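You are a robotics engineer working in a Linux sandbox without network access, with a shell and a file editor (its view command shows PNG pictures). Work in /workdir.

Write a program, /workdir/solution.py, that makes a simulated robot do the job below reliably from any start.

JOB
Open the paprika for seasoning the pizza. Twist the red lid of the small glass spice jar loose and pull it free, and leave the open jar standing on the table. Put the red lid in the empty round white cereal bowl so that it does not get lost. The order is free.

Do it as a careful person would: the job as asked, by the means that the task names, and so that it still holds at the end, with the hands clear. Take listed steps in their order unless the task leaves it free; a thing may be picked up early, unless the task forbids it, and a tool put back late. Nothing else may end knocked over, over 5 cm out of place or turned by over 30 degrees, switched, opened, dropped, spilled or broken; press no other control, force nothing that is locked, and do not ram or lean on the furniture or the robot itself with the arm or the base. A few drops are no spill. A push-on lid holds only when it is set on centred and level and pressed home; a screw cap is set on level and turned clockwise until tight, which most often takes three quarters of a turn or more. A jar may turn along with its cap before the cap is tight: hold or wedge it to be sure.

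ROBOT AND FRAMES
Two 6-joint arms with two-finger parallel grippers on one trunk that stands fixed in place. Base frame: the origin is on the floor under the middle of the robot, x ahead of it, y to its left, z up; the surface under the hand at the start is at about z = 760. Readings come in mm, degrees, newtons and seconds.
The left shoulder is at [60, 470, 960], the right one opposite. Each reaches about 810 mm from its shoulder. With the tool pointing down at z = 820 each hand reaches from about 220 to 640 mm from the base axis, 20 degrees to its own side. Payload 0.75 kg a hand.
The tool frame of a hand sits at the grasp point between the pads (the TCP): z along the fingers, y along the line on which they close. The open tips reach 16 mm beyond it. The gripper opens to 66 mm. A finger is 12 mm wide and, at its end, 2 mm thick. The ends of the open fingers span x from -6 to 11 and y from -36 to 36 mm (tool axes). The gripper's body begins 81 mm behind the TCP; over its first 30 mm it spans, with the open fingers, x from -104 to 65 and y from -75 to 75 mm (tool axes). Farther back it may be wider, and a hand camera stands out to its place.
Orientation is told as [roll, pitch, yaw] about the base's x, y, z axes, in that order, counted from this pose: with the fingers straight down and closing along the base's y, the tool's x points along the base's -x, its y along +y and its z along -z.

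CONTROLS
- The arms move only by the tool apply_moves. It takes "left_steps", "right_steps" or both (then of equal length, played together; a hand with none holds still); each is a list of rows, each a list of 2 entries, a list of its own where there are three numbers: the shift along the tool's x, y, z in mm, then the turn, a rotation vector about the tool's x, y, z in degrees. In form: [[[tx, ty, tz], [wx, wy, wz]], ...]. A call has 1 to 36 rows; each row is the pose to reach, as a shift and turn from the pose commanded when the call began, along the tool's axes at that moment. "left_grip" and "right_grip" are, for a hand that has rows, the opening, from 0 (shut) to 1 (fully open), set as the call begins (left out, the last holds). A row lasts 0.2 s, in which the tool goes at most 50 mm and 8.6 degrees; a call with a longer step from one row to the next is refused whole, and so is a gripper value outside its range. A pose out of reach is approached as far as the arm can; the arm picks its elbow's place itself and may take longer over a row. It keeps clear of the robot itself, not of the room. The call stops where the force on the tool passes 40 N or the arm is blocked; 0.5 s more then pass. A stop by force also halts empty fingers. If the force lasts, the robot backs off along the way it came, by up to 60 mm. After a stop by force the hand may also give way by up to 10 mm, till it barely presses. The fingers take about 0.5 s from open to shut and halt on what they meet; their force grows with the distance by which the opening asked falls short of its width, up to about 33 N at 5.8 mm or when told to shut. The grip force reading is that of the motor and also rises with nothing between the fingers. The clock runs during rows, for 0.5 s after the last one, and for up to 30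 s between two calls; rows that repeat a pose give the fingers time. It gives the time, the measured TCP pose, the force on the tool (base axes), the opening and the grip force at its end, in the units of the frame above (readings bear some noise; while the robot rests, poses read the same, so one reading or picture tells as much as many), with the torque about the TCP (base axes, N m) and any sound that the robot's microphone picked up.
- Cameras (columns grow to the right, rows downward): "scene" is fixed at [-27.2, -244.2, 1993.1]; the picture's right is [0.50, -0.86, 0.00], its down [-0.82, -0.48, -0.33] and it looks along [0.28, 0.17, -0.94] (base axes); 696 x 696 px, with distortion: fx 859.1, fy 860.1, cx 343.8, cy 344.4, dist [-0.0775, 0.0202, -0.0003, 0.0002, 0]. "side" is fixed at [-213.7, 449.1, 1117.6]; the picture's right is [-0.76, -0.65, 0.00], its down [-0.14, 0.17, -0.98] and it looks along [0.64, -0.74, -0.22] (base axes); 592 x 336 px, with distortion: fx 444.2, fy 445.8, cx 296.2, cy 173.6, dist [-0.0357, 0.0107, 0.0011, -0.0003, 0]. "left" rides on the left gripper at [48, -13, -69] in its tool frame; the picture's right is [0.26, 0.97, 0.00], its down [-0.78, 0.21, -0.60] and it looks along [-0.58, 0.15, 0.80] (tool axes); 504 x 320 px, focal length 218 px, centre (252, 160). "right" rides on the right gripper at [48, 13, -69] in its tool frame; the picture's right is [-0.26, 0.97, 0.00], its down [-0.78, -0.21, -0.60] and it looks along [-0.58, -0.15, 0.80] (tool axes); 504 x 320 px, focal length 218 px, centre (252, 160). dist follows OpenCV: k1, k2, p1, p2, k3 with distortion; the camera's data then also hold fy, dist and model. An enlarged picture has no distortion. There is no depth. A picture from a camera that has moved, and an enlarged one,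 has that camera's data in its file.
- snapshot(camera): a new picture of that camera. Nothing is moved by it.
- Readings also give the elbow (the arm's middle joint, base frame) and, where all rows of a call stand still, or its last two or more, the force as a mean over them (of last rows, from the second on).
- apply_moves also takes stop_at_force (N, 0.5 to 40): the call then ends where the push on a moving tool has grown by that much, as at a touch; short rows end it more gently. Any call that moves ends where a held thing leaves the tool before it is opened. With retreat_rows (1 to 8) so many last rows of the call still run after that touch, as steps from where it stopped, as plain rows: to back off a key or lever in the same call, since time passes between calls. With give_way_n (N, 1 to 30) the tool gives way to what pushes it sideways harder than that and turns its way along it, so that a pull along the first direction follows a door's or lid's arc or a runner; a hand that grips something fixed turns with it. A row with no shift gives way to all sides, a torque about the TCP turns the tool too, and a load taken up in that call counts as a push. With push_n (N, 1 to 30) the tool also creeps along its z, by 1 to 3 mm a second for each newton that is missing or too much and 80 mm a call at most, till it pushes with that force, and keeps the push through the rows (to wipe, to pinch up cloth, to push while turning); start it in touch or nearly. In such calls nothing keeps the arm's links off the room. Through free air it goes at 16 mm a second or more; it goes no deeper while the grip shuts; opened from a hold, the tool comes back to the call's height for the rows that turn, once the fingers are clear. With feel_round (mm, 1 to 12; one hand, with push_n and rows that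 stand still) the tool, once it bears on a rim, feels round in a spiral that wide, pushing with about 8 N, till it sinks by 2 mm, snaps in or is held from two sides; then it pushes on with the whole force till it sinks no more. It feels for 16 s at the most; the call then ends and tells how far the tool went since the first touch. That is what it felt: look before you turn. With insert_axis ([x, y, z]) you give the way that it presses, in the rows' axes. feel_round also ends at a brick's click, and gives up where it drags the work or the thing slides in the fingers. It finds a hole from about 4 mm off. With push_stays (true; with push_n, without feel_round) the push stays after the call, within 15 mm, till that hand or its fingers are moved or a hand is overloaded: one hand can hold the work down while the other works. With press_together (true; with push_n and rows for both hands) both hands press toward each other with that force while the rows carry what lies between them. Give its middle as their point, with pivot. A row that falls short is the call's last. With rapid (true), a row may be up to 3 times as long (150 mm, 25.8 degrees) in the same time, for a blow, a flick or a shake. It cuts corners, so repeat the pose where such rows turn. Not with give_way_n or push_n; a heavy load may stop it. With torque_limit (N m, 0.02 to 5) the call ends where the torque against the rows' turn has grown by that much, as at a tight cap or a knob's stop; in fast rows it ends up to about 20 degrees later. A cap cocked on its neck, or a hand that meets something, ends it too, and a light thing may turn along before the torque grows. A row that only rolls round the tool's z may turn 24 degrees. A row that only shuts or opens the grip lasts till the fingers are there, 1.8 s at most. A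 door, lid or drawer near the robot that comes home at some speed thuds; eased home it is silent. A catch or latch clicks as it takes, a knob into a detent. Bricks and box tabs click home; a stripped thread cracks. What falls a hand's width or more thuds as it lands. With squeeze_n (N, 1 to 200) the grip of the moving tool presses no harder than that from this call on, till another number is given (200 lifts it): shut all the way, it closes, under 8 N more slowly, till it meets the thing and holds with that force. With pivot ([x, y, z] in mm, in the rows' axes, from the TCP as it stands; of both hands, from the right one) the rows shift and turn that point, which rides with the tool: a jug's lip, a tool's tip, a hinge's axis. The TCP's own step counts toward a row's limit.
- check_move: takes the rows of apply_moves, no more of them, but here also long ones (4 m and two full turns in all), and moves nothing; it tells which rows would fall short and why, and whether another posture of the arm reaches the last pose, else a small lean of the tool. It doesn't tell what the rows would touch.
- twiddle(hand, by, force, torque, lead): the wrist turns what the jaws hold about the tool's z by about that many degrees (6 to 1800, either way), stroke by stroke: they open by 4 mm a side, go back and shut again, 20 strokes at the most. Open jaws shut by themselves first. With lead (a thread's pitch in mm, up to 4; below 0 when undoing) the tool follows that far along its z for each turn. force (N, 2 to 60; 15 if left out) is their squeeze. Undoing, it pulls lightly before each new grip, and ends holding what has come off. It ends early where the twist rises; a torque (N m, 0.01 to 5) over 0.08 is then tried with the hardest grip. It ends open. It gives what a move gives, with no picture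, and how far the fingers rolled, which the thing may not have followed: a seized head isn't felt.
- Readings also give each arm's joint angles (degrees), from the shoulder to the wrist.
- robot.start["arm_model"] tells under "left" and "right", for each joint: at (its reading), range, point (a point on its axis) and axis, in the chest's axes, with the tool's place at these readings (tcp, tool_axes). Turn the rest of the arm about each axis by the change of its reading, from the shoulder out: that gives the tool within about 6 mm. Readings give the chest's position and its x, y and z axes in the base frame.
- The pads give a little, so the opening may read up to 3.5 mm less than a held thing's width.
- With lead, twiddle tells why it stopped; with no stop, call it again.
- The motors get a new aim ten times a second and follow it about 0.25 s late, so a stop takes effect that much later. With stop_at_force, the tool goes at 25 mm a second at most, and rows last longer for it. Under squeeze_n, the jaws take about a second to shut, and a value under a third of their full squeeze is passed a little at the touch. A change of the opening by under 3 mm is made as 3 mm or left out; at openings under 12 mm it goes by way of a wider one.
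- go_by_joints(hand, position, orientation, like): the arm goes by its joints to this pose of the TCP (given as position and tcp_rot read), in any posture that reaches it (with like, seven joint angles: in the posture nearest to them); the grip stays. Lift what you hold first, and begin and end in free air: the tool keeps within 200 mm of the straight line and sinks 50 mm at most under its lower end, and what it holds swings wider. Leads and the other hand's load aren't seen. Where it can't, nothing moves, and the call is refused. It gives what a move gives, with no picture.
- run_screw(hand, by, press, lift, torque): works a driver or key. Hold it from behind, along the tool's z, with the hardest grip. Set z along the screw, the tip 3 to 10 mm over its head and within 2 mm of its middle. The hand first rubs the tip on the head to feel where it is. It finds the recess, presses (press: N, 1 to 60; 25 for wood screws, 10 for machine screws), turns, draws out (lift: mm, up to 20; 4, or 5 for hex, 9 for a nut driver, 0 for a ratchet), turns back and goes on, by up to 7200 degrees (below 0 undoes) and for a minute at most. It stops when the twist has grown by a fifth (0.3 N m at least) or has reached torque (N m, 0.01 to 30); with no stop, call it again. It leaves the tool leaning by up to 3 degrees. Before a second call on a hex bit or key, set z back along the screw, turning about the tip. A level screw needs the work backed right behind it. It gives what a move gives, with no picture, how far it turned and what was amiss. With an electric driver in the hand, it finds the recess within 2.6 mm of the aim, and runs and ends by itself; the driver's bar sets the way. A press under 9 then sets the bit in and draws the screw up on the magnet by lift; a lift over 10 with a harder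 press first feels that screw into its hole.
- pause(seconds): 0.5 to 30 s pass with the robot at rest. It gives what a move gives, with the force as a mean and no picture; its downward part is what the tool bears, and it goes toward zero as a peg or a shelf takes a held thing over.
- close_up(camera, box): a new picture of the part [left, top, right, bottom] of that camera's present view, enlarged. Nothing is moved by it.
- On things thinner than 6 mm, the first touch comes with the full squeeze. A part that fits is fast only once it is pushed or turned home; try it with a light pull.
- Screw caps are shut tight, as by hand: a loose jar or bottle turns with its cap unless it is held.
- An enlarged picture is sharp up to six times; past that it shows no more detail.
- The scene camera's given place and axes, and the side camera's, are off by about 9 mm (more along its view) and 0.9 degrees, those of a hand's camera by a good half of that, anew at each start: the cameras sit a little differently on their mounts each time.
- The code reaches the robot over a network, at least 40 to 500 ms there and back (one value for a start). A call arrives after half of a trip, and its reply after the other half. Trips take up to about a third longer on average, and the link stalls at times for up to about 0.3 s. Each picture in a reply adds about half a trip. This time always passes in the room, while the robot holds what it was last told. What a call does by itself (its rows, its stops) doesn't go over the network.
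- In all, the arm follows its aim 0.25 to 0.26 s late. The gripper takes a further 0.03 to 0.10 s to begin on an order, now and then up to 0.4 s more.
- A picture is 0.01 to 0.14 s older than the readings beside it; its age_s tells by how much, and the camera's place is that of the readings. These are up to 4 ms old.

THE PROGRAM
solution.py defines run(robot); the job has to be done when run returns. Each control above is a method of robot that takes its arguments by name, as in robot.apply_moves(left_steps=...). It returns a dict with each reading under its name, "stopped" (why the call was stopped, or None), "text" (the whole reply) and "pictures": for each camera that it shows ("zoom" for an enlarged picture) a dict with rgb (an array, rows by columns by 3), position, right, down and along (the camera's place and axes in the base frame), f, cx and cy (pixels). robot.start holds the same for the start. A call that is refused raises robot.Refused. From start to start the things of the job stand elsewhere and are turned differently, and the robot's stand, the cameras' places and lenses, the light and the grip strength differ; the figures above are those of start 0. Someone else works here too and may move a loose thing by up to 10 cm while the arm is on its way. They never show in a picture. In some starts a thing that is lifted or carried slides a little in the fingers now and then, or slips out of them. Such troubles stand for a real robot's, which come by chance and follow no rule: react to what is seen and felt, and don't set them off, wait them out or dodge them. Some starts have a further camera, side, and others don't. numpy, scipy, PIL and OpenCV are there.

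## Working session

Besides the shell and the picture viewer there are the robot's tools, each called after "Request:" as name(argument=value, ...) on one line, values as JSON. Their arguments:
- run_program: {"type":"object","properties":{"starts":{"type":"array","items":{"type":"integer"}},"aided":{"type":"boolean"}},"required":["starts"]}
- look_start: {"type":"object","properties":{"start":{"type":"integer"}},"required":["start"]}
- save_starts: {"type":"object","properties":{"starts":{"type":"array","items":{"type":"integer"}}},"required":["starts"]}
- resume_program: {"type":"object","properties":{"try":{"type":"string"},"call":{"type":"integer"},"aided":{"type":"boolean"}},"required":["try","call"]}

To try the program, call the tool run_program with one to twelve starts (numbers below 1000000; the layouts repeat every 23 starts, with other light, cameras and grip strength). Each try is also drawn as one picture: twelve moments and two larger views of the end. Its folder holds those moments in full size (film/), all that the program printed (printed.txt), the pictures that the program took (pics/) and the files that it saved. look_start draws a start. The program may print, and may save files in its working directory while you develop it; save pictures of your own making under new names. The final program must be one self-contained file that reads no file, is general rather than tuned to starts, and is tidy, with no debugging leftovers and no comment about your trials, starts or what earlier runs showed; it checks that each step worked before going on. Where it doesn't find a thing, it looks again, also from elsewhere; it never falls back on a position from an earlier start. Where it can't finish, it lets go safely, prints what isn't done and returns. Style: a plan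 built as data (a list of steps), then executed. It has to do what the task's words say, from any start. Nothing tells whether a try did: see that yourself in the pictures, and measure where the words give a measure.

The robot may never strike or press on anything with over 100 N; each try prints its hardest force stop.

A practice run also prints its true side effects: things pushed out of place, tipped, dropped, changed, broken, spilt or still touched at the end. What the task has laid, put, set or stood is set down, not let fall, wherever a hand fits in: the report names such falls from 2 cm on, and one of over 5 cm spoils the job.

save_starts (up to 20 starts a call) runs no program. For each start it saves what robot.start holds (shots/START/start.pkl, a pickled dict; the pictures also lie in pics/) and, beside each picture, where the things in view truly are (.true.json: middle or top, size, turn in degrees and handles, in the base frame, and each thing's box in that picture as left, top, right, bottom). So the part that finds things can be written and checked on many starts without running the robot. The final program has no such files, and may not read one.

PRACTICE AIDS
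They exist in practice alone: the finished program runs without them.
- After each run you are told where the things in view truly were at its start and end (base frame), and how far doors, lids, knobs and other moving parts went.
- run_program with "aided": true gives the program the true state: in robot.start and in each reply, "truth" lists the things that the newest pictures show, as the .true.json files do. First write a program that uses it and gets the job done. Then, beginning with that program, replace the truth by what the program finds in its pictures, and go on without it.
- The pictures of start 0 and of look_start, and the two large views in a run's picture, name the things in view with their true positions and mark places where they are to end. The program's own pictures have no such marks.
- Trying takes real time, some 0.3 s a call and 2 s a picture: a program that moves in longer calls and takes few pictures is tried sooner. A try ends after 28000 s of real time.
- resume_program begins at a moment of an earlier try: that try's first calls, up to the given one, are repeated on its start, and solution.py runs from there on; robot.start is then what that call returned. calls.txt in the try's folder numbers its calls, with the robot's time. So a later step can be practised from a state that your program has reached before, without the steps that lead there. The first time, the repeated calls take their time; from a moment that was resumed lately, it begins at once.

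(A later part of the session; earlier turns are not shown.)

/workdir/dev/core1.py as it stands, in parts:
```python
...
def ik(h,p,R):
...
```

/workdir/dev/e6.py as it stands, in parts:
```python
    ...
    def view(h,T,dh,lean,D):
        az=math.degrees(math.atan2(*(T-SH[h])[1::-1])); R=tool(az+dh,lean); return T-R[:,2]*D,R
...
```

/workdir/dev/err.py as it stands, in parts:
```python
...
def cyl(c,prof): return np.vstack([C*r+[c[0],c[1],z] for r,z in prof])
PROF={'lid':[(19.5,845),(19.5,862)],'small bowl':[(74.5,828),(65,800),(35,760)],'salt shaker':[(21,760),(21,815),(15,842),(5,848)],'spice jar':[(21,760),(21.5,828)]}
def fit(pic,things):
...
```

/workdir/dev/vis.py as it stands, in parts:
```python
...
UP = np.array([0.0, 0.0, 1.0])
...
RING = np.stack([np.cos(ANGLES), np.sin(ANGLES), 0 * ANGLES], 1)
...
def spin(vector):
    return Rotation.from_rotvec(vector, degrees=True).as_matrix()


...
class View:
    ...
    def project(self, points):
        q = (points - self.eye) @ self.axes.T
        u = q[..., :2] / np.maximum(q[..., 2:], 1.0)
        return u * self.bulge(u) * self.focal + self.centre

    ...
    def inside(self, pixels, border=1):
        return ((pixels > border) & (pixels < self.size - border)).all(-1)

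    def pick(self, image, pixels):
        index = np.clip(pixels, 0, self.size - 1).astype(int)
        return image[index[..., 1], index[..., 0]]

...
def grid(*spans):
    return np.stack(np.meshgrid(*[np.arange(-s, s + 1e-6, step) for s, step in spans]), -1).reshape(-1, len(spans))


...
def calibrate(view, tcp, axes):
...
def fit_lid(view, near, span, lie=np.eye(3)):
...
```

View /tmp/m0.png

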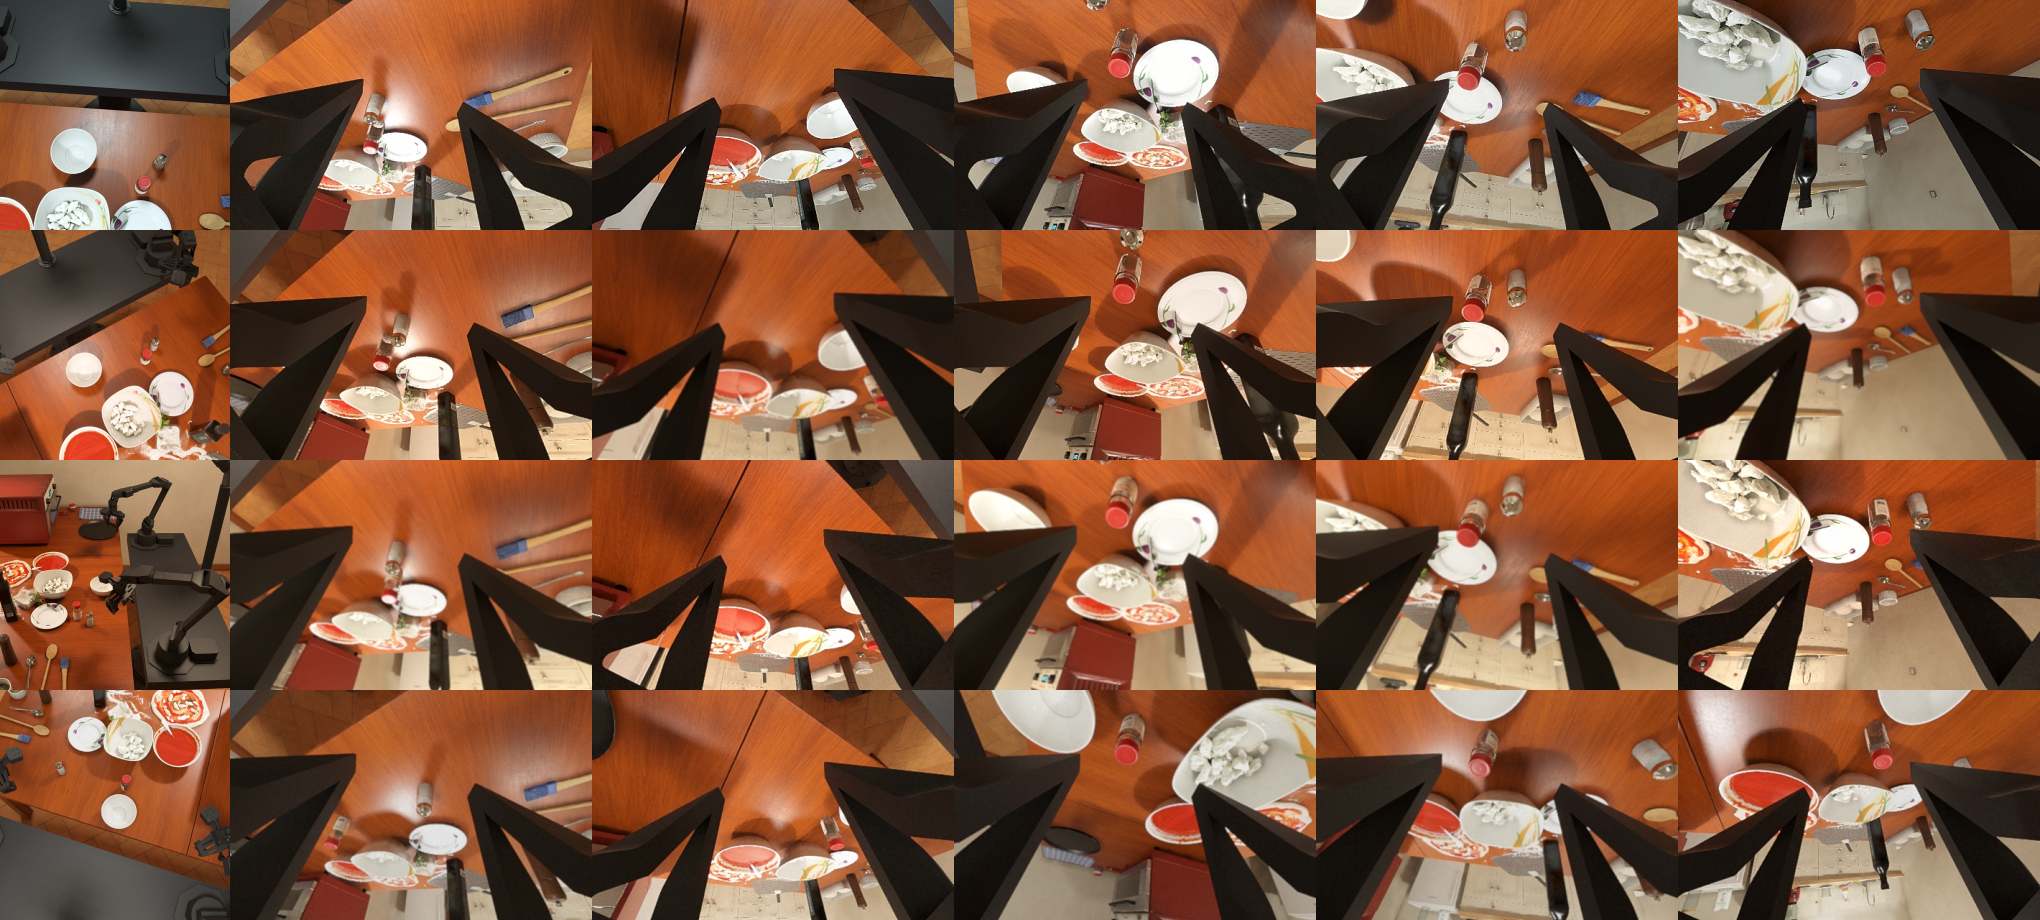

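```bash
cd /workdir; cat > dev/data.py <<'E'
import pickle,glob,sys,time,json
import numpy as np
from scipy.spatial.transform import Rotation
DOWN=np.diag([-1.,1.,-1.]); np.set_printoptions(precision=1,suppress=True,linewidth=200)
def things(s):
    th={}
    for f in glob.glob(f'/workdir/shots/{s}/pics/*.true.json'):
        for t in json.load(open(f))['things']: th[t['name']]=np.array(t['centre'])
    return th
def snaps(run):
    out=[]
    for n,k,r in pickle.load(open(run+'/log.pkl','rb')):
        if 'left_position' in r: last=r
        if n=='snapshot':
            h=k['camera']; pose=None
            if h in('left','right'): pose=(np.array(last[h+'_position']),Rotation.from_euler('xyz',last[h+'_tcp_rot'],degrees=True).as_matrix()@DOWN)
            out.append((h,r['pictures'][h],pose))
    return out
SURVEY=[3,6,10,15,22,17,8,18,14,16,0,13]
E
cat > dev/t4.py <<'E'
exec(open('/workdir/dev/vis.py').read()); exec(open('/workdir/dev/data.py').read())
for s in SURVEY:
    th=things(s); S=snaps(f'runs/009_start{s}'); line=f'{s:2d} '
    for i in (0,1,4,6):
        h,pic,pose=S[i]; v=View(pic)
        sat=(v.rgb.max(2)-v.rgb.min(2))/np.maximum(v.rgb.max(2),1); val=v.rgb.max(2)
        G=np.c_[grid((150,6),(250,6))+[430,50],np.full(51*84,760.)][:,:3] if 0 else None
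        g=grid((150,6),(250,6))+[430,50]; G=np.c_[g,np.full(len(g),760.)]; u=v.project(G); ok=v.inside(u)&(v.pick(v.sat,u)>.5)&(v.pick(val,u)>50)
        tr=np.median(v.pick(val,u)[ok]); ts=np.percentile(v.pick(sat,u)[ok],[10,50]); thue=np.percentile(v.pick(v.hue,u)[ok],[2,50,98])
        line+=f'| {h[:2]} T{tr:.0f} s{ts[1]:.2f} h{thue[0]:.2f},{thue[1]:.2f},{thue[2]:.2f} '
        if i==0:
            B=th['small bowl']+[0,0,34]; u=v.project(np.vstack([RING*r+B for r in(10,30,50)]))
            line+=f'B v{np.percentile(v.pick(val,u),[5,50]).round()} s{np.percentile(v.pick(sat,u),[50,90])*100} '
    print(line)
E
python dev/t4.py
```

```text
 3 | sc T145 s0.68 h0.13,0.34,0.38 B v[213. 230.] s[6.2 6.4] | si T137 s0.80 h0.05,0.35,0.37 | le T166 s0.76 h0.05,0.34,0.38 | ri T137 s0.83 h0.04,0.35,0.38 
 6 | sc T149 s0.76 h0.26,0.34,0.38 B v[206. 217.] s[2.1 3.1] | si T170 s0.75 h0.06,0.34,0.37 | le T162 s0.76 h0.05,0.33,0.36 | ri T144 s0.81 h0.04,0.34,0.38 
10 | sc T184 s0.75 h0.30,0.35,0.40 B v[222. 242.] s[1.6 7.8] | si T188 s0.86 h0.31,0.35,0.38 | le T161 s0.81 h0.10,0.33,0.38 | ri T175 s0.80 h0.09,0.34,0.36 
15 | sc T171 s0.74 h0.26,0.31,0.34 B v[225. 254.] s[ 8.4 14.4] | si T154 s0.82 h0.10,0.34,0.40 | le T165 s0.83 h0.11,0.32,0.37 | ri T137 s0.83 h0.08,0.32,0.36 
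22 | sc T161 s0.86 h0.19,0.32,0.39 B v[ 31. 221.] s[22.  55.6] | si T137 s0.84 h0.09,0.32,0.38 | le T162 s0.81 h0.09,0.34,0.38 | ri T155 s0.85 h0.07,0.31,0.34 
17 | sc T171 s0.78 h0.30,0.35,0.38 B v[214. 220.] s[5.5 6.5] | si T176 s0.79 h0.08,0.35,0.38 | le T160 s0.82 h0.06,0.33,0.38 | ri T161 s0.83 h0.08,0.35,0.38 
 8 | sc T248 s0.71 h0.31,0.39,0.44 B v[253. 255.] s[0.2 0.4] | si T169 s0.62 h0.26,0.31,0.39 | le T210 s0.74 h0.07,0.32,0.38 | ri T188 s0.76 h0.07,0.36,0.42 
18 | sc T191 s0.79 h0.28,0.35,0.41 B v[226. 255.] s[ 3.8 14.1] | si T161 s0.81 h0.09,0.37,0.48 | le T216 s0.73 h0.08,0.39,0.43 | ri T205 s0.76 h0.09,0.37,0.50 
14 | sc T202 s0.76 h0.30,0.36,0.39 B v[244. 251.] s[8.6 9.5] | si T178 s0.81 h0.31,0.35,0.38 | le T204 s0.74 h0.12,0.39,0.44 | ri T213 s0.70 h0.08,0.41,0.46 
16 | sc T177 s0.71 h0.29,0.34,0.39 B v[217. 227.] s[4.5 6.4] | si T177 s0.78 h0.08,0.35,0.39 | le T212 s0.78 h0.10,0.35,0.39 | ri T170 s0.81 h0.07,0.33,0.38 
 0 | sc T178 s0.76 h0.29,0.36,0.41 B v[160. 238.] s[1.9 2.7] | si T137 s0.71 h0.06,0.32,0.35 | le T148 s0.78 h0.05,0.33,0.37 | ri T199 s0.77 h0.06,0.35,0.39 
13 | sc T186 s0.76 h0.29,0.36,0.40 B v[221. 230.] s[1.6 3.3] | si T162 s0.79 h0.09,0.33,0.44 | le T174 s0.73 h0.07,0.35,0.40 | ri T194 s0.78 h0.08,0.38,0.49 
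```

```bash
cd /workdir; cat > dev/spot.py <<'E'
TABLE = 760.0
CELL = 3.0
CELLS = np.stack(np.meshgrid(np.arange(150, 760, CELL), np.arange(-540, 480, CELL), 0.0, indexing="ij"), -1)[:, :, 0]

def masks(v):
    v.light = v.rgb.max(2); v.tint = 1 - v.rgb.min(2) / np.maximum(v.light, 1)
    v.white = (v.tint < 0.35) & (v.light > 135)
    v.dark = (v.tint < 0.55) & (v.light < 135) | (v.light < 45)

def spot(view, mask, height, inner, outer):
    pixels = view.project(CELLS + UP * height)
    evidence = np.where(mask, 1.0, np.where(view.dark, 0.0, -1.0))
    evidence = view.pick(evidence, pixels) * view.inside(pixels) * ((CELLS + UP * height - view.eye) @ view.axes[2] > 20)
    steps = np.arange(-40, 41) * CELL
    radius = np.hypot(*np.meshgrid(steps, steps))
    disc, ring = radius < inner, (radius > outer) & (radius < outer + 8)
    score = cv2.filter2D(evidence, -1, disc / disc.sum() - ring / ring.sum(), borderType=cv2.BORDER_CONSTANT) / 2
    return score
E
cat > dev/t4.py <<'E'
exec(open('/workdir/dev/vis.py').read()); exec(open('/workdir/dev/data.py').read()); exec(open('/workdir/dev/spot.py').read())
def test(pic,th):
    v=View(pic); masks(v); line=''
    for name,m,z,a,b in(('lid',v.red,856,15,27),('small bowl',v.white,828,68,80)):
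        sc=spot(v,m,z,a,b); d=np.linalg.norm(CELLS[...,:2]-th[name][:2],axis=2); near=d<55
        i=np.unravel_index(np.where(near,sc,-1).argmax(),sc.shape); j=np.unravel_index(np.where(d>70,sc,-1).argmax(),sc.shape)
        line+=f' {sc[i]*100:3.0f} e{d[i]:2.0f} f{sc[j]*100:3.0f}'+('!' if sc[j]>max(sc[i],.6) else ' ')
    return line
for s in SURVEY:
    th=things(s); S=snaps(f'runs/009_start{s}')
    print(f'{s:2d}',' |'.join(test(S[i][1],th) for i in(0,1,2,3,4,6)))
print()
for s in range(0,40,4):
    print(' ||'.join(f'{k:2d}'+test(pickle.load(open(f'shots/{k}/start.pkl','rb'))['pictures']['scene'],things(k)) for k in range(s,s+4)))
E
time python dev/t4.py
```

```text
 3  100 e11 f 53   62 e11 f 50  |  77 e21 f 61   68 e 6 f 48  |  89 e32 f 80   11 e53 f 56  |  74 e21 f 49   74 e19 f 51  |  96 e 4 f 67   36 e35 f 74! |  92 e12 f 44   11 e50 f 63!
 6   95 e19 f 66  100 e15 f 51  |  80 e 5 f 61   66 e 6 f 41  |  80 e11 f 66   11 e30 f 58  |  62 e13 f 76!  22 e26 f 43  |  95 e 8 f 55   41 e18 f 83! |  86 e11 f 45   11 e53 f 54 
10  100 e19 f 36  100 e24 f 50  |  80 e32 f 52   70 e17 f 51  |  66 e17 f 77!  13 e37 f 83! |  18 e44 f 68!  39 e12 f 50  | 100 e16 f 59   92 e25 f 88  |  89 e12 f 46   14 e19 f 58 
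15  100 e10 f 49   74 e11 f 48  |  86 e 4 f 70   92 e 4 f 40  |  96 e41 f 74   13 e54 f 81! |  67 e44 f 85!  57 e29 f 55  | 100 e21 f 76   20 e54 f 83! |  95 e10 f 51    9 e55 f 79!
22   94 e18 f 55   64 e28 f 49  |  78 e22 f 65   46 e41 f 47  |  92 e47 f 79   12 e53 f 71! |  19 e49 f 71!  20 e54 f 54  | 100 e20 f 91   45 e50 f 87! |  80 e33 f 39    8 e55 f 65!
17   99 e12 f 48  100 e 8 f 48  |  79 e11 f 34   69 e 8 f 28  |  82 e33 f 73   12 e41 f 65! |  79 e35 f 76   17 e53 f 56  |  97 e15 f 64   63 e19 f 38  |  89 e 4 f 56   40 e11 f 51 
 8  100 e 8 f 33  100 e 9 f 35  |  77 e23 f 88!  79 e18 f 45  |  34 e 8 f 60   14 e54 f 77! |  15 e53 f 80!  22 e52 f 54  |  99 e 6 f 60   67 e10 f 79! |  92 e 9 f 69   53 e19 f 60!
18  100 e19 f 50  100 e16 f 58  |  78 e30 f 64   78 e 6 f 47  |  90 e18 f 85   56 e54 f 51  |  15 e55 f 39   99 e25 f 68  |  98 e 5 f 56   92 e25 f 56  | 100 e13 f 54   19 e12 f 68!
14  100 e 9 f 51  100 e 8 f 43  |  80 e30 f 52   79 e 9 f 58  |  71 e20 f 61   43 e52 f 70! |  41 e15 f 55   91 e18 f 61  |  99 e10 f 62   93 e34 f 67  | 100 e16 f 72   18 e26 f 69!
16  100 e18 f 49   74 e21 f 51  |  90 e 8 f 56   57 e47 f 44  |  86 e42 f 65   17 e54 f 59  |  68 e29 f 83!  71 e 7 f 67  | 100 e13 f 65   21 e51 f 89! |  93 e13 f 66    0 e38 f 71!
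 0   97 e23 f 50  100 e24 f 46  |  82 e42 f 89!  76 e23 f 54  |  24 e19 f 64!  25 e42 f 53  |   0 e27 f 55   57 e41 f 55  |  96 e 7 f 57   84 e11 f 46  |  99 e21 f 59   36 e24 f 68!
13  100 e12 f 45  100 e15 f 48  |  79 e17 f 66   71 e 5 f 49  |  80 e 7 f 66   42 e22 f 78! |  18 e54 f 49   66 e12 f 54  |  98 e12 f 59   97 e18 f 63  |  91 e16 f 51   79 e24 f 54 

 0  98 e23 f 49   77 e24 f 51  || 1  99 e17 f 55   88 e16 f 47  || 2 100 e 5 f 61   89 e 7 f 51  || 3 100 e11 f 53   61 e11 f 50 
 4  99 e 4 f 51  100 e 2 f 58  || 5  97 e 8 f 73   90 e 5 f 42  || 6  81 e13 f 66   97 e14 f 44  || 7 100 e11 f 59  100 e14 f 50 
 8 100 e 8 f 43   87 e12 f 40  || 9 100 e14 f 61   98 e11 f 51  ||10 100 e16 f 31   79 e18 f 50  ||11 100 e11 f 77   95 e18 f 52 
12 100 e23 f 60   86 e14 f 50  ||13 100 e17 f 47   59 e25 f 48  ||14 100 e 9 f 51  100 e 6 f 43  ||15 100 e10 f 49   73 e11 f 48 
16 100 e18 f 50   76 e18 f 51  ||17  94 e 9 f 49   85 e10 f 47  ||18 100 e19 f 50   99 e19 f 58  ||19 100 e11 f 55  100 e17 f 52 
20 100 e14 f 51   57 e25 f 46  ||21 100 e 7 f 49   87 e 4 f 50  ||22  91 e18 f 55  100 e25 f 50  ||23  98 e15 f 49  100 e12 f 40 
24  99 e17 f 51  100 e16 f 45  ||25  99 e 8 f 81   75 e 3 f 53  ||26 100 e17 f 51  100 e17 f 54  ||27 100 e10 f 50  100 e14 f 50 
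28 100 e 8 f 51   56 e 9 f 43  ||29  97 e10 f 70   96 e12 f 48  ||30  97 e29 f 57   74 e26 f 51  ||31  94 e 8 f 60   97 e 5 f 50 
32 100 e 6 f 49   98 e13 f 39  ||33  99 e15 f 45   86 e14 f 50  ||34  99 e13 f 42   73 e16 f 50  ||35 100 e15 f 60  100 e13 f 44 
36 100 e11 f 34   67 e13 f 51  ||37 100 e19 f 52   88 e22 f 46  ||38 100 e15 f 48   62 e13 f 49  ||39 100 e19 f 37   79 e17 f 58 
real	0m7.626s
user	0m7.078s
sys	0m0.457s
```

```bash
cd /workdir; cat >> dev/spot.py <<'E'

def spot(view, mask, height, inner, outer):
    points = CELLS + UP * height
    pixels = view.project(points)
    seen = view.inside(pixels) & ((points - view.eye) @ view.axes[2] > 20)
    colour, hit = view.pick(view.rgb, pixels), view.pick(mask, pixels) & seen
    def beside(image, offset):
        return np.roll(image, -np.round(offset[:2] / CELL).astype(int), (0, 1))
    rim = fill = 0.0
    for way in RING[::2]:
        step = np.linalg.norm(beside(colour, way * inner) - beside(colour, way * outer), axis=2)
        rim = rim + beside(hit, way * inner) * np.where(beside(hit, way * outer), np.minimum(step / 70, 1), 1)
        fill = fill + beside(hit, way * inner * 0.6)
    return np.minimum(rim, fill) / len(RING[::2])
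E
time python dev/t4.py
```

```text
 3  100 e18 f 66  100 e19 f 59  |  96 e21 f 38   93 e 6 f 51  |  87 e32 f 86    0 e55 f 97! |  99 e16 f 73   67 e18 f 83! | 100 e 2 f 65   29 e27 f 97! |  98 e 5 f 29    0 e55 f 92!
 6  100 e19 f 72  100 e14 f 79  | 100 e11 f 76  100 e 6 f 65  |  95 e14 f 72    4 e52 f 97! |  60 e15 f 76!  12 e28 f 70! | 100 e12 f 71   42 e20 f 95! |  99 e18 f 25    0 e54 f 78!
10  100 e21 f  4  100 e21 f 57  |  97 e36 f 25   92 e17 f 71  |  58 e11 f 83!   8 e53 f 98! |   0 e54 f 82!  33 e10 f 71! | 100 e16 f 71  100 e28 f 97  | 100 e15 f 17    4 e53 f 60 
15  100 e12 f 62  100 e11 f 78  | 100 e10 f 75   97 e 2 f 67  |  83 e38 f 83    0 e54 f 95! |  87 e39 f 88!  51 e24 f 72! | 100 e16 f 75    4 e39 f 88! |  98 e 4 f 29    0 e54 f 92!
22  100 e26 f 60   58 e21 f 77! | 100 e 7 f 76   46 e 2 f 68! |  75 e40 f 85!   0 e55 f 95! |   0 e54 f 79!  17 e45 f 63! | 100 e20 f 93   46 e46 f 95! |  99 e34 f 25    0 e55 f 86!
17  100 e 8 f 53  100 e10 f 76  | 100 e 6 f  0   93 e 9 f 33  |  96 e29 f 74    0 e54 f 78! | 100 e 6 f 70   12 e32 f 74! | 100 e11 f 61   62 e22 f 70! | 100 e10 f 66   38 e 8 f 73!
 8  100 e 9 f  0  100 e 6 f 38  |  93 e13 f 81   97 e18 f 51  |  25 e10 f 71!   8 e55 f100! |   0 e54 f 83!   0 e55 f 70! | 100 e11 f 67   66 e 5 f 75! | 100 e14 f 80   54 e10 f 65!
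18  100 e17 f 66  100 e19 f 83  |  95 e24 f 78   91 e 4 f 71  |  99 e14 f 88   55 e46 f 83! |   0 e54 f 33   71 e27 f 66  | 100 e 3 f 66  100 e21 f 75  |  96 e16 f 17   12 e31 f 77!
14  100 e 9 f 61  100 e10 f 75  |  95 e34 f 67   98 e10 f 73  |  71 e12 f 72!  44 e46 f 75! |  47 e18 f 51  100 e21 f 66  | 100 e 8 f 77  100 e28 f 67  |  96 e16 f 87   12 e51 f 70!
16  100 e19 f 65  100 e18 f 77  | 100 e 4 f 61   99 e17 f 60  |  71 e37 f 76!   0 e55 f 62! |  97 e29 f 77   69 e 4 f 71! | 100 e 9 f 74    0 e55 f100! | 100 e 6 f 74    0 e55 f 93!
 0  100 e26 f 55  100 e26 f 73  |  97 e36 f 76  100 e24 f 62  |  12 e21 f 72!  33 e42 f 87! |   0 e55 f 86!  42 e41 f 64! | 100 e 6 f 81   98 e13 f 55  | 100 e18 f 84   29 e17 f 92!
13  100 e16 f 39  100 e15 f 43  | 100 e18 f 68   98 e 6 f 68  | 100 e 7 f 73   38 e31 f 76! |   0 e54 f 38   58 e 1 f 74! | 100 e10 f 71  100 e17 f 61  | 100 e24 f 69   75 e22 f 72 

 0 100 e26 f 57   75 e22 f 74  || 1 100 e14 f 68   83 e19 f 71  || 2 100 e 4 f 60   88 e 8 f 50  || 3 100 e18 f 66  100 e18 f 60 
 4 100 e 1 f 52  100 e 2 f 67  || 5 100 e 8 f 75   88 e 8 f 73  || 6  83 e16 f 73  100 e18 f 78  || 7  96 e12 f 67  100 e14 f 69 
 8 100 e 9 f  0   92 e12 f 42  || 9 100 e14 f 70  100 e12 f 59  ||10 100 e21 f  4   88 e18 f 57  ||11 100 e14 f 80  100 e14 f 62 
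12 100 e22 f 66   83 e23 f 61  ||13 100 e16 f 42   50 e21 f 42  ||14 100 e 9 f 62  100 e10 f 76  ||15 100 e12 f 60  100 e11 f 78 
16 100 e16 f 65  100 e18 f 77  ||17 100 e 8 f 54   87 e 8 f 75  ||18 100 e17 f 66  100 e19 f 83  ||19 100 e 8 f 66  100 e 9 f 68 
20 100 e17 f 57   50 e15 f 77! ||21 100 e 8 f 48   88 e 4 f 54  ||22 100 e26 f 63  100 e21 f 78  ||23 100 e15 f 59  100 e12 f 73 
24 100 e19 f 70  100 e19 f 78  ||25 100 e 5 f 78  100 e 4 f 79  ||26 100 e15 f 63  100 e16 f 80  ||27 100 e 9 f 58  100 e11 f 77 
28  92 e11 f 65   57 e16 f 49  ||29 100 e10 f 81   96 e10 f 78  ||30 100 e30 f 71   74 e30 f 76! ||31 100 e 3 f 70  100 e 8 f 56 
32 100 e10 f 63  100 e11 f 42  ||33 100 e12 f  0   83 e13 f 77  ||34  96 e17 f  0   93 e20 f 60  ||35 100 e15 f 66  100 e15 f 71 
36 100 e 5 f 12   80 e 8 f 60  ||37 100 e22 f 62  100 e16 f 76  ||38 100 e12 f 64   56 e 7 f 74! ||39 100 e17 f  8   83 e12 f 63 
real	0m10.990s
user	0m10.921s
sys	0m0.234s
```

```bash
cd /workdir; cat > dev/t5.py <<'E'
exec(open('/workdir/dev/vis.py').read()); exec(open('/workdir/dev/data.py').read()); exec(open('/workdir/dev/spot.py').read())
ims=[]
for s in SURVEY:
    th=things(s); S=snaps(f'runs/009_start{s}'); J=th['lid']
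    cal={h:calibrate(View(S[i][1]),*S[i][2]) for h,i in(('left',2),('right',3))}
    g=np.arange(-240,241,6.); Z=np.arange(772,881,9.)
    V=np.stack(np.meshgrid(g+J[0],g+J[1],Z,indexing='ij'),-1); solid=np.ones(V.shape[:3],bool); line=f'{s:2d} cal {cal["left"][2]:.2f} {cal["right"][2]:.2f}'
    for i in (0,1,5,6,7):
        h,pic,pose=S[i]
        v=View(pic) if pose is None else View(pic,pose[1]@cal[h][0],spin(pose[1]@cal[h][1]))
        masks(v); c,t,q,sc=fit_lid(v,J,36); line+=f' | {h[:2]} {c-J} {q:.2f} {sc:.2f}'
        if q<.5 or sc<.7: continue
        d=np.linalg.norm(c-v.eye); r=max(1,round(5*v.focal[0]/d))
        wood=(v.hue>.2)&(v.hue<.55)&(v.tint>.55)&(v.light>45)
        wood=cv2.erode(wood.astype(np.uint8),cv2.getStructuringElement(cv2.MORPH_ELLIPSE,(2*r+1,2*r+1)))>0
        u=v.project(V+c-J); solid&=~(v.pick(wood,u)&v.inside(u)&((V-v.eye)@v.axes[2]>20))
    H=np.where(solid,Z,760).max(2); print(line)
    im=cv2.applyColorMap(((H-760)*2.1).astype(np.uint8)[::-1,::-1],cv2.COLORMAP_JET); im=cv2.resize(im,None,fx=4,fy=4,interpolation=cv2.INTER_NEAREST)
    for n,r in(('lid',21),('salt shaker',21),('small bowl',75)):
        p=(240-(th[n]-J)[:2])/6*4+2; cv2.circle(im,(int(p[1]),int(p[0])),int(r/1.5),(255,255,255))
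    cv2.putText(im,str(s),(5,20),0,.7,(255,255,255),2); ims.append(im)
cv2.imwrite('/tmp/m0.png',np.vstack([np.hstack(ims[i:i+4]) for i in(0,4,8)]))
E
time python dev/t5.py
```

```text
 3 cal 1.00 1.00 | sc [ -38.6    6.7 -135.2] 0.92 1.00 | si [-20.5  17.9  -8.1] 0.98 1.00 | le [ 8.7 -3.5 -6.7] 0.94 1.00 | ri [  7.3  -1.4 -11.6] 0.98 1.00 | sc [ -37.     5.6 -125.7] 0.94 1.00
 6 cal 1.00 0.98 | sc [  3.4   6.2 -32.1] 0.94 1.00 | si [ -2.7 -11.3  -8.1] 0.92 1.00 | le [  1.6   0.3 -16.7] 0.92 1.00 | ri [11.2 15.7 -3.7] 1.00 1.00 | sc [  4.    6.4 -33.2] 0.94 1.00
10 cal 1.00 1.00 | sc [ 11.  -18.  -28.4] 0.83 1.00 | si [-13.1  17.7   2.6] 0.96 1.00 | le [ 6.8 14.9 -8.3] 0.94 1.00 | ri [ 0.5 19.3  6.3] 0.96 1.00 | sc [ 10.7 -17.9 -29.1] 1.00 1.00
15 cal 0.98 0.98 | sc [-8.9 -4.4 -6.5] 0.90 1.00 | si [ -8.3 -14.9 -10.8] 0.92 1.00 | le [14.9  3.3  2.6] 0.85 1.00 | ri [ 1.9 -0.  -3.7] 0.98 1.00 | sc [-7.6 -5.8 -1. ] 0.94 1.00
22 cal 0.98 0.98 | sc [19.8 -4.1  2.8] 0.96 1.00 | si [-1.5  1.5 -0.8] 0.92 1.00 | le [ 18.4   6.9 -11.5] 0.98 1.00 | ri [ 4.  16.5 11.3] 0.94 1.00 | sc [20.3 -7.5 -0.4] 0.96 1.00
17 cal 1.00 0.97 | sc [  3.5   5.  -15.6] 1.00 1.00 | si [ 0.9 -6.  -1.3] 1.00 1.00 | le [ 9.7  0.2 -4.1] 0.81 1.00 | ri [ 3.1 -1.5 -2.6] 0.94 1.00 | sc [  4.9   5.2 -19. ] 1.00 1.00
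 8 cal 0.97 1.00 | sc [ 12.3   0.5 -23.5] 0.71 1.00 | si [ 78.8 -63.1 -32.3] 0.92 0.90 | le [  1.5  11.6 -10.2] 0.83 1.00 | ri [ 5.6  2.5 -6.4] 0.94 1.00 | sc [ 12.    0.5 -18.3] 0.67 1.00
18 cal 1.00 1.00 | sc [ -6.3 -13.4  -2.1] 0.85 1.00 | si [-15.6  23.4  -7.4] 1.00 1.00 | le [11.8 -1.  -1.6] 0.88 0.97 | ri [  5.1  -7.8 -16.3] 0.96 1.00 | sc [ -6.3 -13.5  -1.7] 0.85 1.00
14 cal 1.00 1.00 | sc [ -1.4 -11.5 -64.5] 1.00 1.00 | si [-32.   16.7  -7.8] 1.00 1.00 | le [ 7.2 -3.3 -2. ] 0.77 1.00 | ri [-2.2 -2.6 -8.4] 0.94 1.00 | sc [ -1.4 -11.4 -63.8] 1.00 1.00
16 cal 1.00 0.97 | sc [19.5  3.  11.5] 0.94 1.00 | si [ -4.   -8.5 -10. ] 0.92 1.00 | le [ 7.3  9.9 -5. ] 0.92 1.00 | ri [ 1.4  2.  -2.8] 0.96 1.00 | sc [19.3  3.  11.4] 0.94 1.00
 0 cal 0.97 1.00 | sc [ 31.5  24.8 -17.2] 0.98 1.00 | si [ 12.3  -5.1 -12.2] 0.71 0.82 | le [ 0.8 -5.  -6.6] 0.96 1.00 | ri [ 12.2  -8.  -13.2] 0.94 1.00 | sc [  63.6   48.  -103.2] 1.00 1.00
13 cal 1.00 0.95 | sc [  1.3  16.6 -12.5] 0.88 1.00 | si [-11.  -11.8  -6. ] 0.98 1.00 | le [10.7 -9.6 -0.9] 0.92 1.00 | ri [ 2.7 10.6  3.1] 0.94 1.00 | sc [  1.3  16.5 -11.8] 0.88 1.00
real	0m5.589s
user	0m5.525s
sys	0m0.260s
```

View /tmp/m0.png

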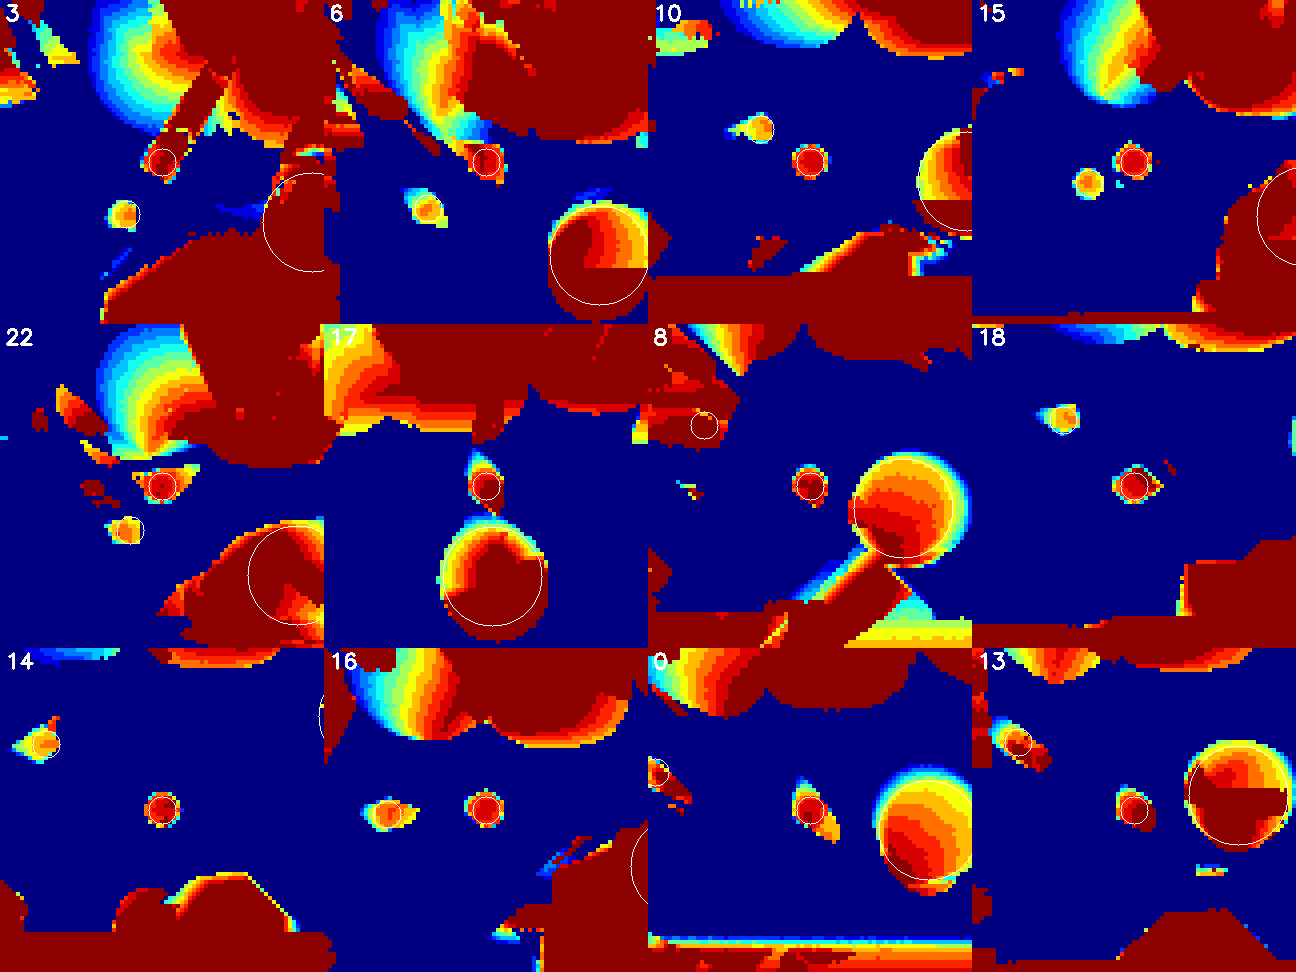

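```bash
mkdir -p /workdir/src; cd /workdir; cat > src/a_geometry.py <<'E'
"""Twist the red lid off the spice jar, lay it in the white bowl and leave the jar standing.

The left hand holds the jar from the side. The right hand leans in from above and turns the
lid in strokes. Lengths are in mm and angles in degrees, in the robot's base frame.
"""
import itertools
import math
from collections import namedtuple

import cv2
import numpy as np
from scipy.ndimage import distance_transform_edt
from scipy.optimize import least_squares
from scipy.spatial import cKDTree
from scipy.spatial.transform import Rotation

TABLE = 760.0
LID_ON_JAR = TABLE + 94
LID_ON_TABLE = TABLE + 9
BOWL_RIM = TABLE + 68
BOWL_DEPTH = 62
GRASP_BELOW_LID = 51
HOLDER_LEAN = 65
LID_AHEAD = 5

SHOULDERS = {"left": np.array([60.0, 470.0, 960.0]), "right": np.array([60.0, -470.0, 960.0])}
UPPER_ARM, FOREARM, HAND_LENGTH, ELBOW_OFFSET = 305.9, 300.0, 199.7, 11.23
EASY_REACH = 552
UP = np.array([0.0, 0.0, 1.0])
RING = np.array([[math.cos(a), math.sin(a), 0.0] for a in np.arange(48) * math.pi / 24])


class Trouble(Exception):
    """A step did not work."""


def require(condition, complaint):
    if not condition:
        raise Trouble(complaint)


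# ---------------------------------------------------------------- geometry

def spin(vector):
    return Rotation.from_rotvec(vector, degrees=True).as_matrix()


def tool(heading, lean):
    """Tool axes with the fingers leaning from straight down toward a heading, closing level."""
    ch, sh = math.cos(math.radians(heading)), math.sin(math.radians(heading))
    cl, sl = math.cos(math.radians(lean)), math.sin(math.radians(lean))
    return np.array([[-cl * ch, -sh, sl * ch], [-cl * sh, ch, sl * sh], [-sl, 0.0, -cl]])


def bearing(side, point):
    x, y, _ = point - SHOULDERS[side]
    return math.degrees(math.atan2(y, x))


def apart(a, b):
    """Distance in the plane of the table."""
    return math.hypot(a[0] - b[0], a[1] - b[1])


def grid(*spans):
    """All points of a centred grid, given as (half width, step) for each axis."""
    axes = [np.arange(-int(half / step), int(half / step) + 1) * step for half, step in spans]
    return np.stack(np.meshgrid(*axes, indexing="ij"), -1).astype(float)


def lathe(*profile):
    return np.vstack([RING * radius + UP * height for radius, height in profile])


def block(*ranges):
    axes = [np.linspace(low, high, math.ceil((high - low) / 12) + 1) for low, high in ranges]
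    return np.stack(np.meshgrid(*axes), -1).reshape(-1, 3)


HAND = np.vstack([
    block((-6, 11), (-40, 40), (4, 16)),
    block((-15, 18), (-50, 50), (-20, -8)),
    block((-30, 27), (-62, 62), (-72, -36)),
    block((-22, 17), (-77, 77), (-103, -72)),
    block((38, 63), (-24, 24), (-97, -72)),
    block((-119, -65), (-22, 22), (-143, -99)),
    block((-45, 25), (-40, 40), (-235, -110)),
])


def posture(side, tcp, axes, wrist_sign):
    """Joint angles for a pose, or None near the arm's limits or with a straight wrist."""
    wrist = tcp - HAND_LENGTH * axes[:, 2] - SHOULDERS[side]
    reach = np.linalg.norm(wrist)
    if not 200 < reach < EASY_REACH:
        return None
    azimuth = math.degrees(math.atan2(wrist[1], wrist[0]))
    rise = math.degrees(math.asin(wrist[2] / reach)
                        + math.acos((UPPER_ARM ** 2 + reach ** 2 - FOREARM ** 2) / (2 * UPPER_ARM * reach)))
    bend = math.degrees(math.acos((reach ** 2 - UPPER_ARM ** 2 - FOREARM ** 2) / (2 * UPPER_ARM * FOREARM)))
    seen = wrist_sign * tool(azimuth, 90 + rise - bend).T @ axes
    swing = math.degrees(math.atan2(seen[1, 2], seen[0, 2]))
    pitch = math.degrees(math.acos(np.clip(wrist_sign * seen[2, 2], -1, 1)))
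    roll = math.degrees(math.atan2(seen[2, 1], -seen[2, 0]))
    if not 16 < pitch < 98 or max(abs(swing), abs(roll)) > 150:
        return None
    mirror = 1 if side == "right" else -1
    return [mirror * azimuth, 90 - rise - ELBOW_OFFSET, 0.0, bend + ELBOW_OFFSET,
            mirror * swing, wrist_sign * pitch, mirror * roll]


E
cat > /tmp/t.py <<'E'
exec(open('/workdir/src/a_geometry.py').read())
import sys; sys.path.insert(0,'/workdir/dev'); import kin
np.set_printoptions(precision=1,suppress=True)
for side,p,h,l,sg in(('left',[340,50,803],-68,65,-1),('left',[440,150,803],-120,65,-1),('left',[440,150,803],10,65,-1),('right',[340,50,860],115,40,1),('right',[340,50,860],40,40,1),('left',[340,250,1000],0,0,1)):
    print(np.array(posture(side,np.array(p,float),tool(h,l),sg)),kin.ik(side,p,kin.tool(h,l),sg<0),abs(tool(h,l)-kin.tool(h,l)).max())
print(len(HAND))
E
python /tmp/t.py
```

```text
[ 49.9  35.9   0.  123.5 -23.1 -45.7   8.8] [ 49.9  35.9   0.  123.5 -23.1 -45.7   8.8] 1.6653345369377348e-16
[  19.1   53.6    0.    78.9 -115.6  -80.8   47.2] [  19.1   53.6    0.    78.9 -115.6  -80.8   47.2] 2.220446049250313e-16
[ 60.1  42.3   0.  105.6  87.5 -58.6 -35.8] [ 60.1  42.3   0.  105.6  87.5 -58.6 -35.8] 2.220446049250313e-16
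[ 50.4  43.7   0.   70.5  44.7  55.6 -87.5] [ 50.4  43.7   0.   70.5  44.7  55.6 -87.5] 1.1102230246251565e-16
[ 67.4  34.7   0.   87.5 -40.7  27.   59.2] [ 67.4  34.7   0.   87.5 -40.7  27.   59.2] 1.6653345369377348e-16
[ 38.2   0.5   0.  101.   -0.   78.5  38.2] [ 38.2   0.5   0.  101.   -0.   78.5  38.2] 0.0
1598
```

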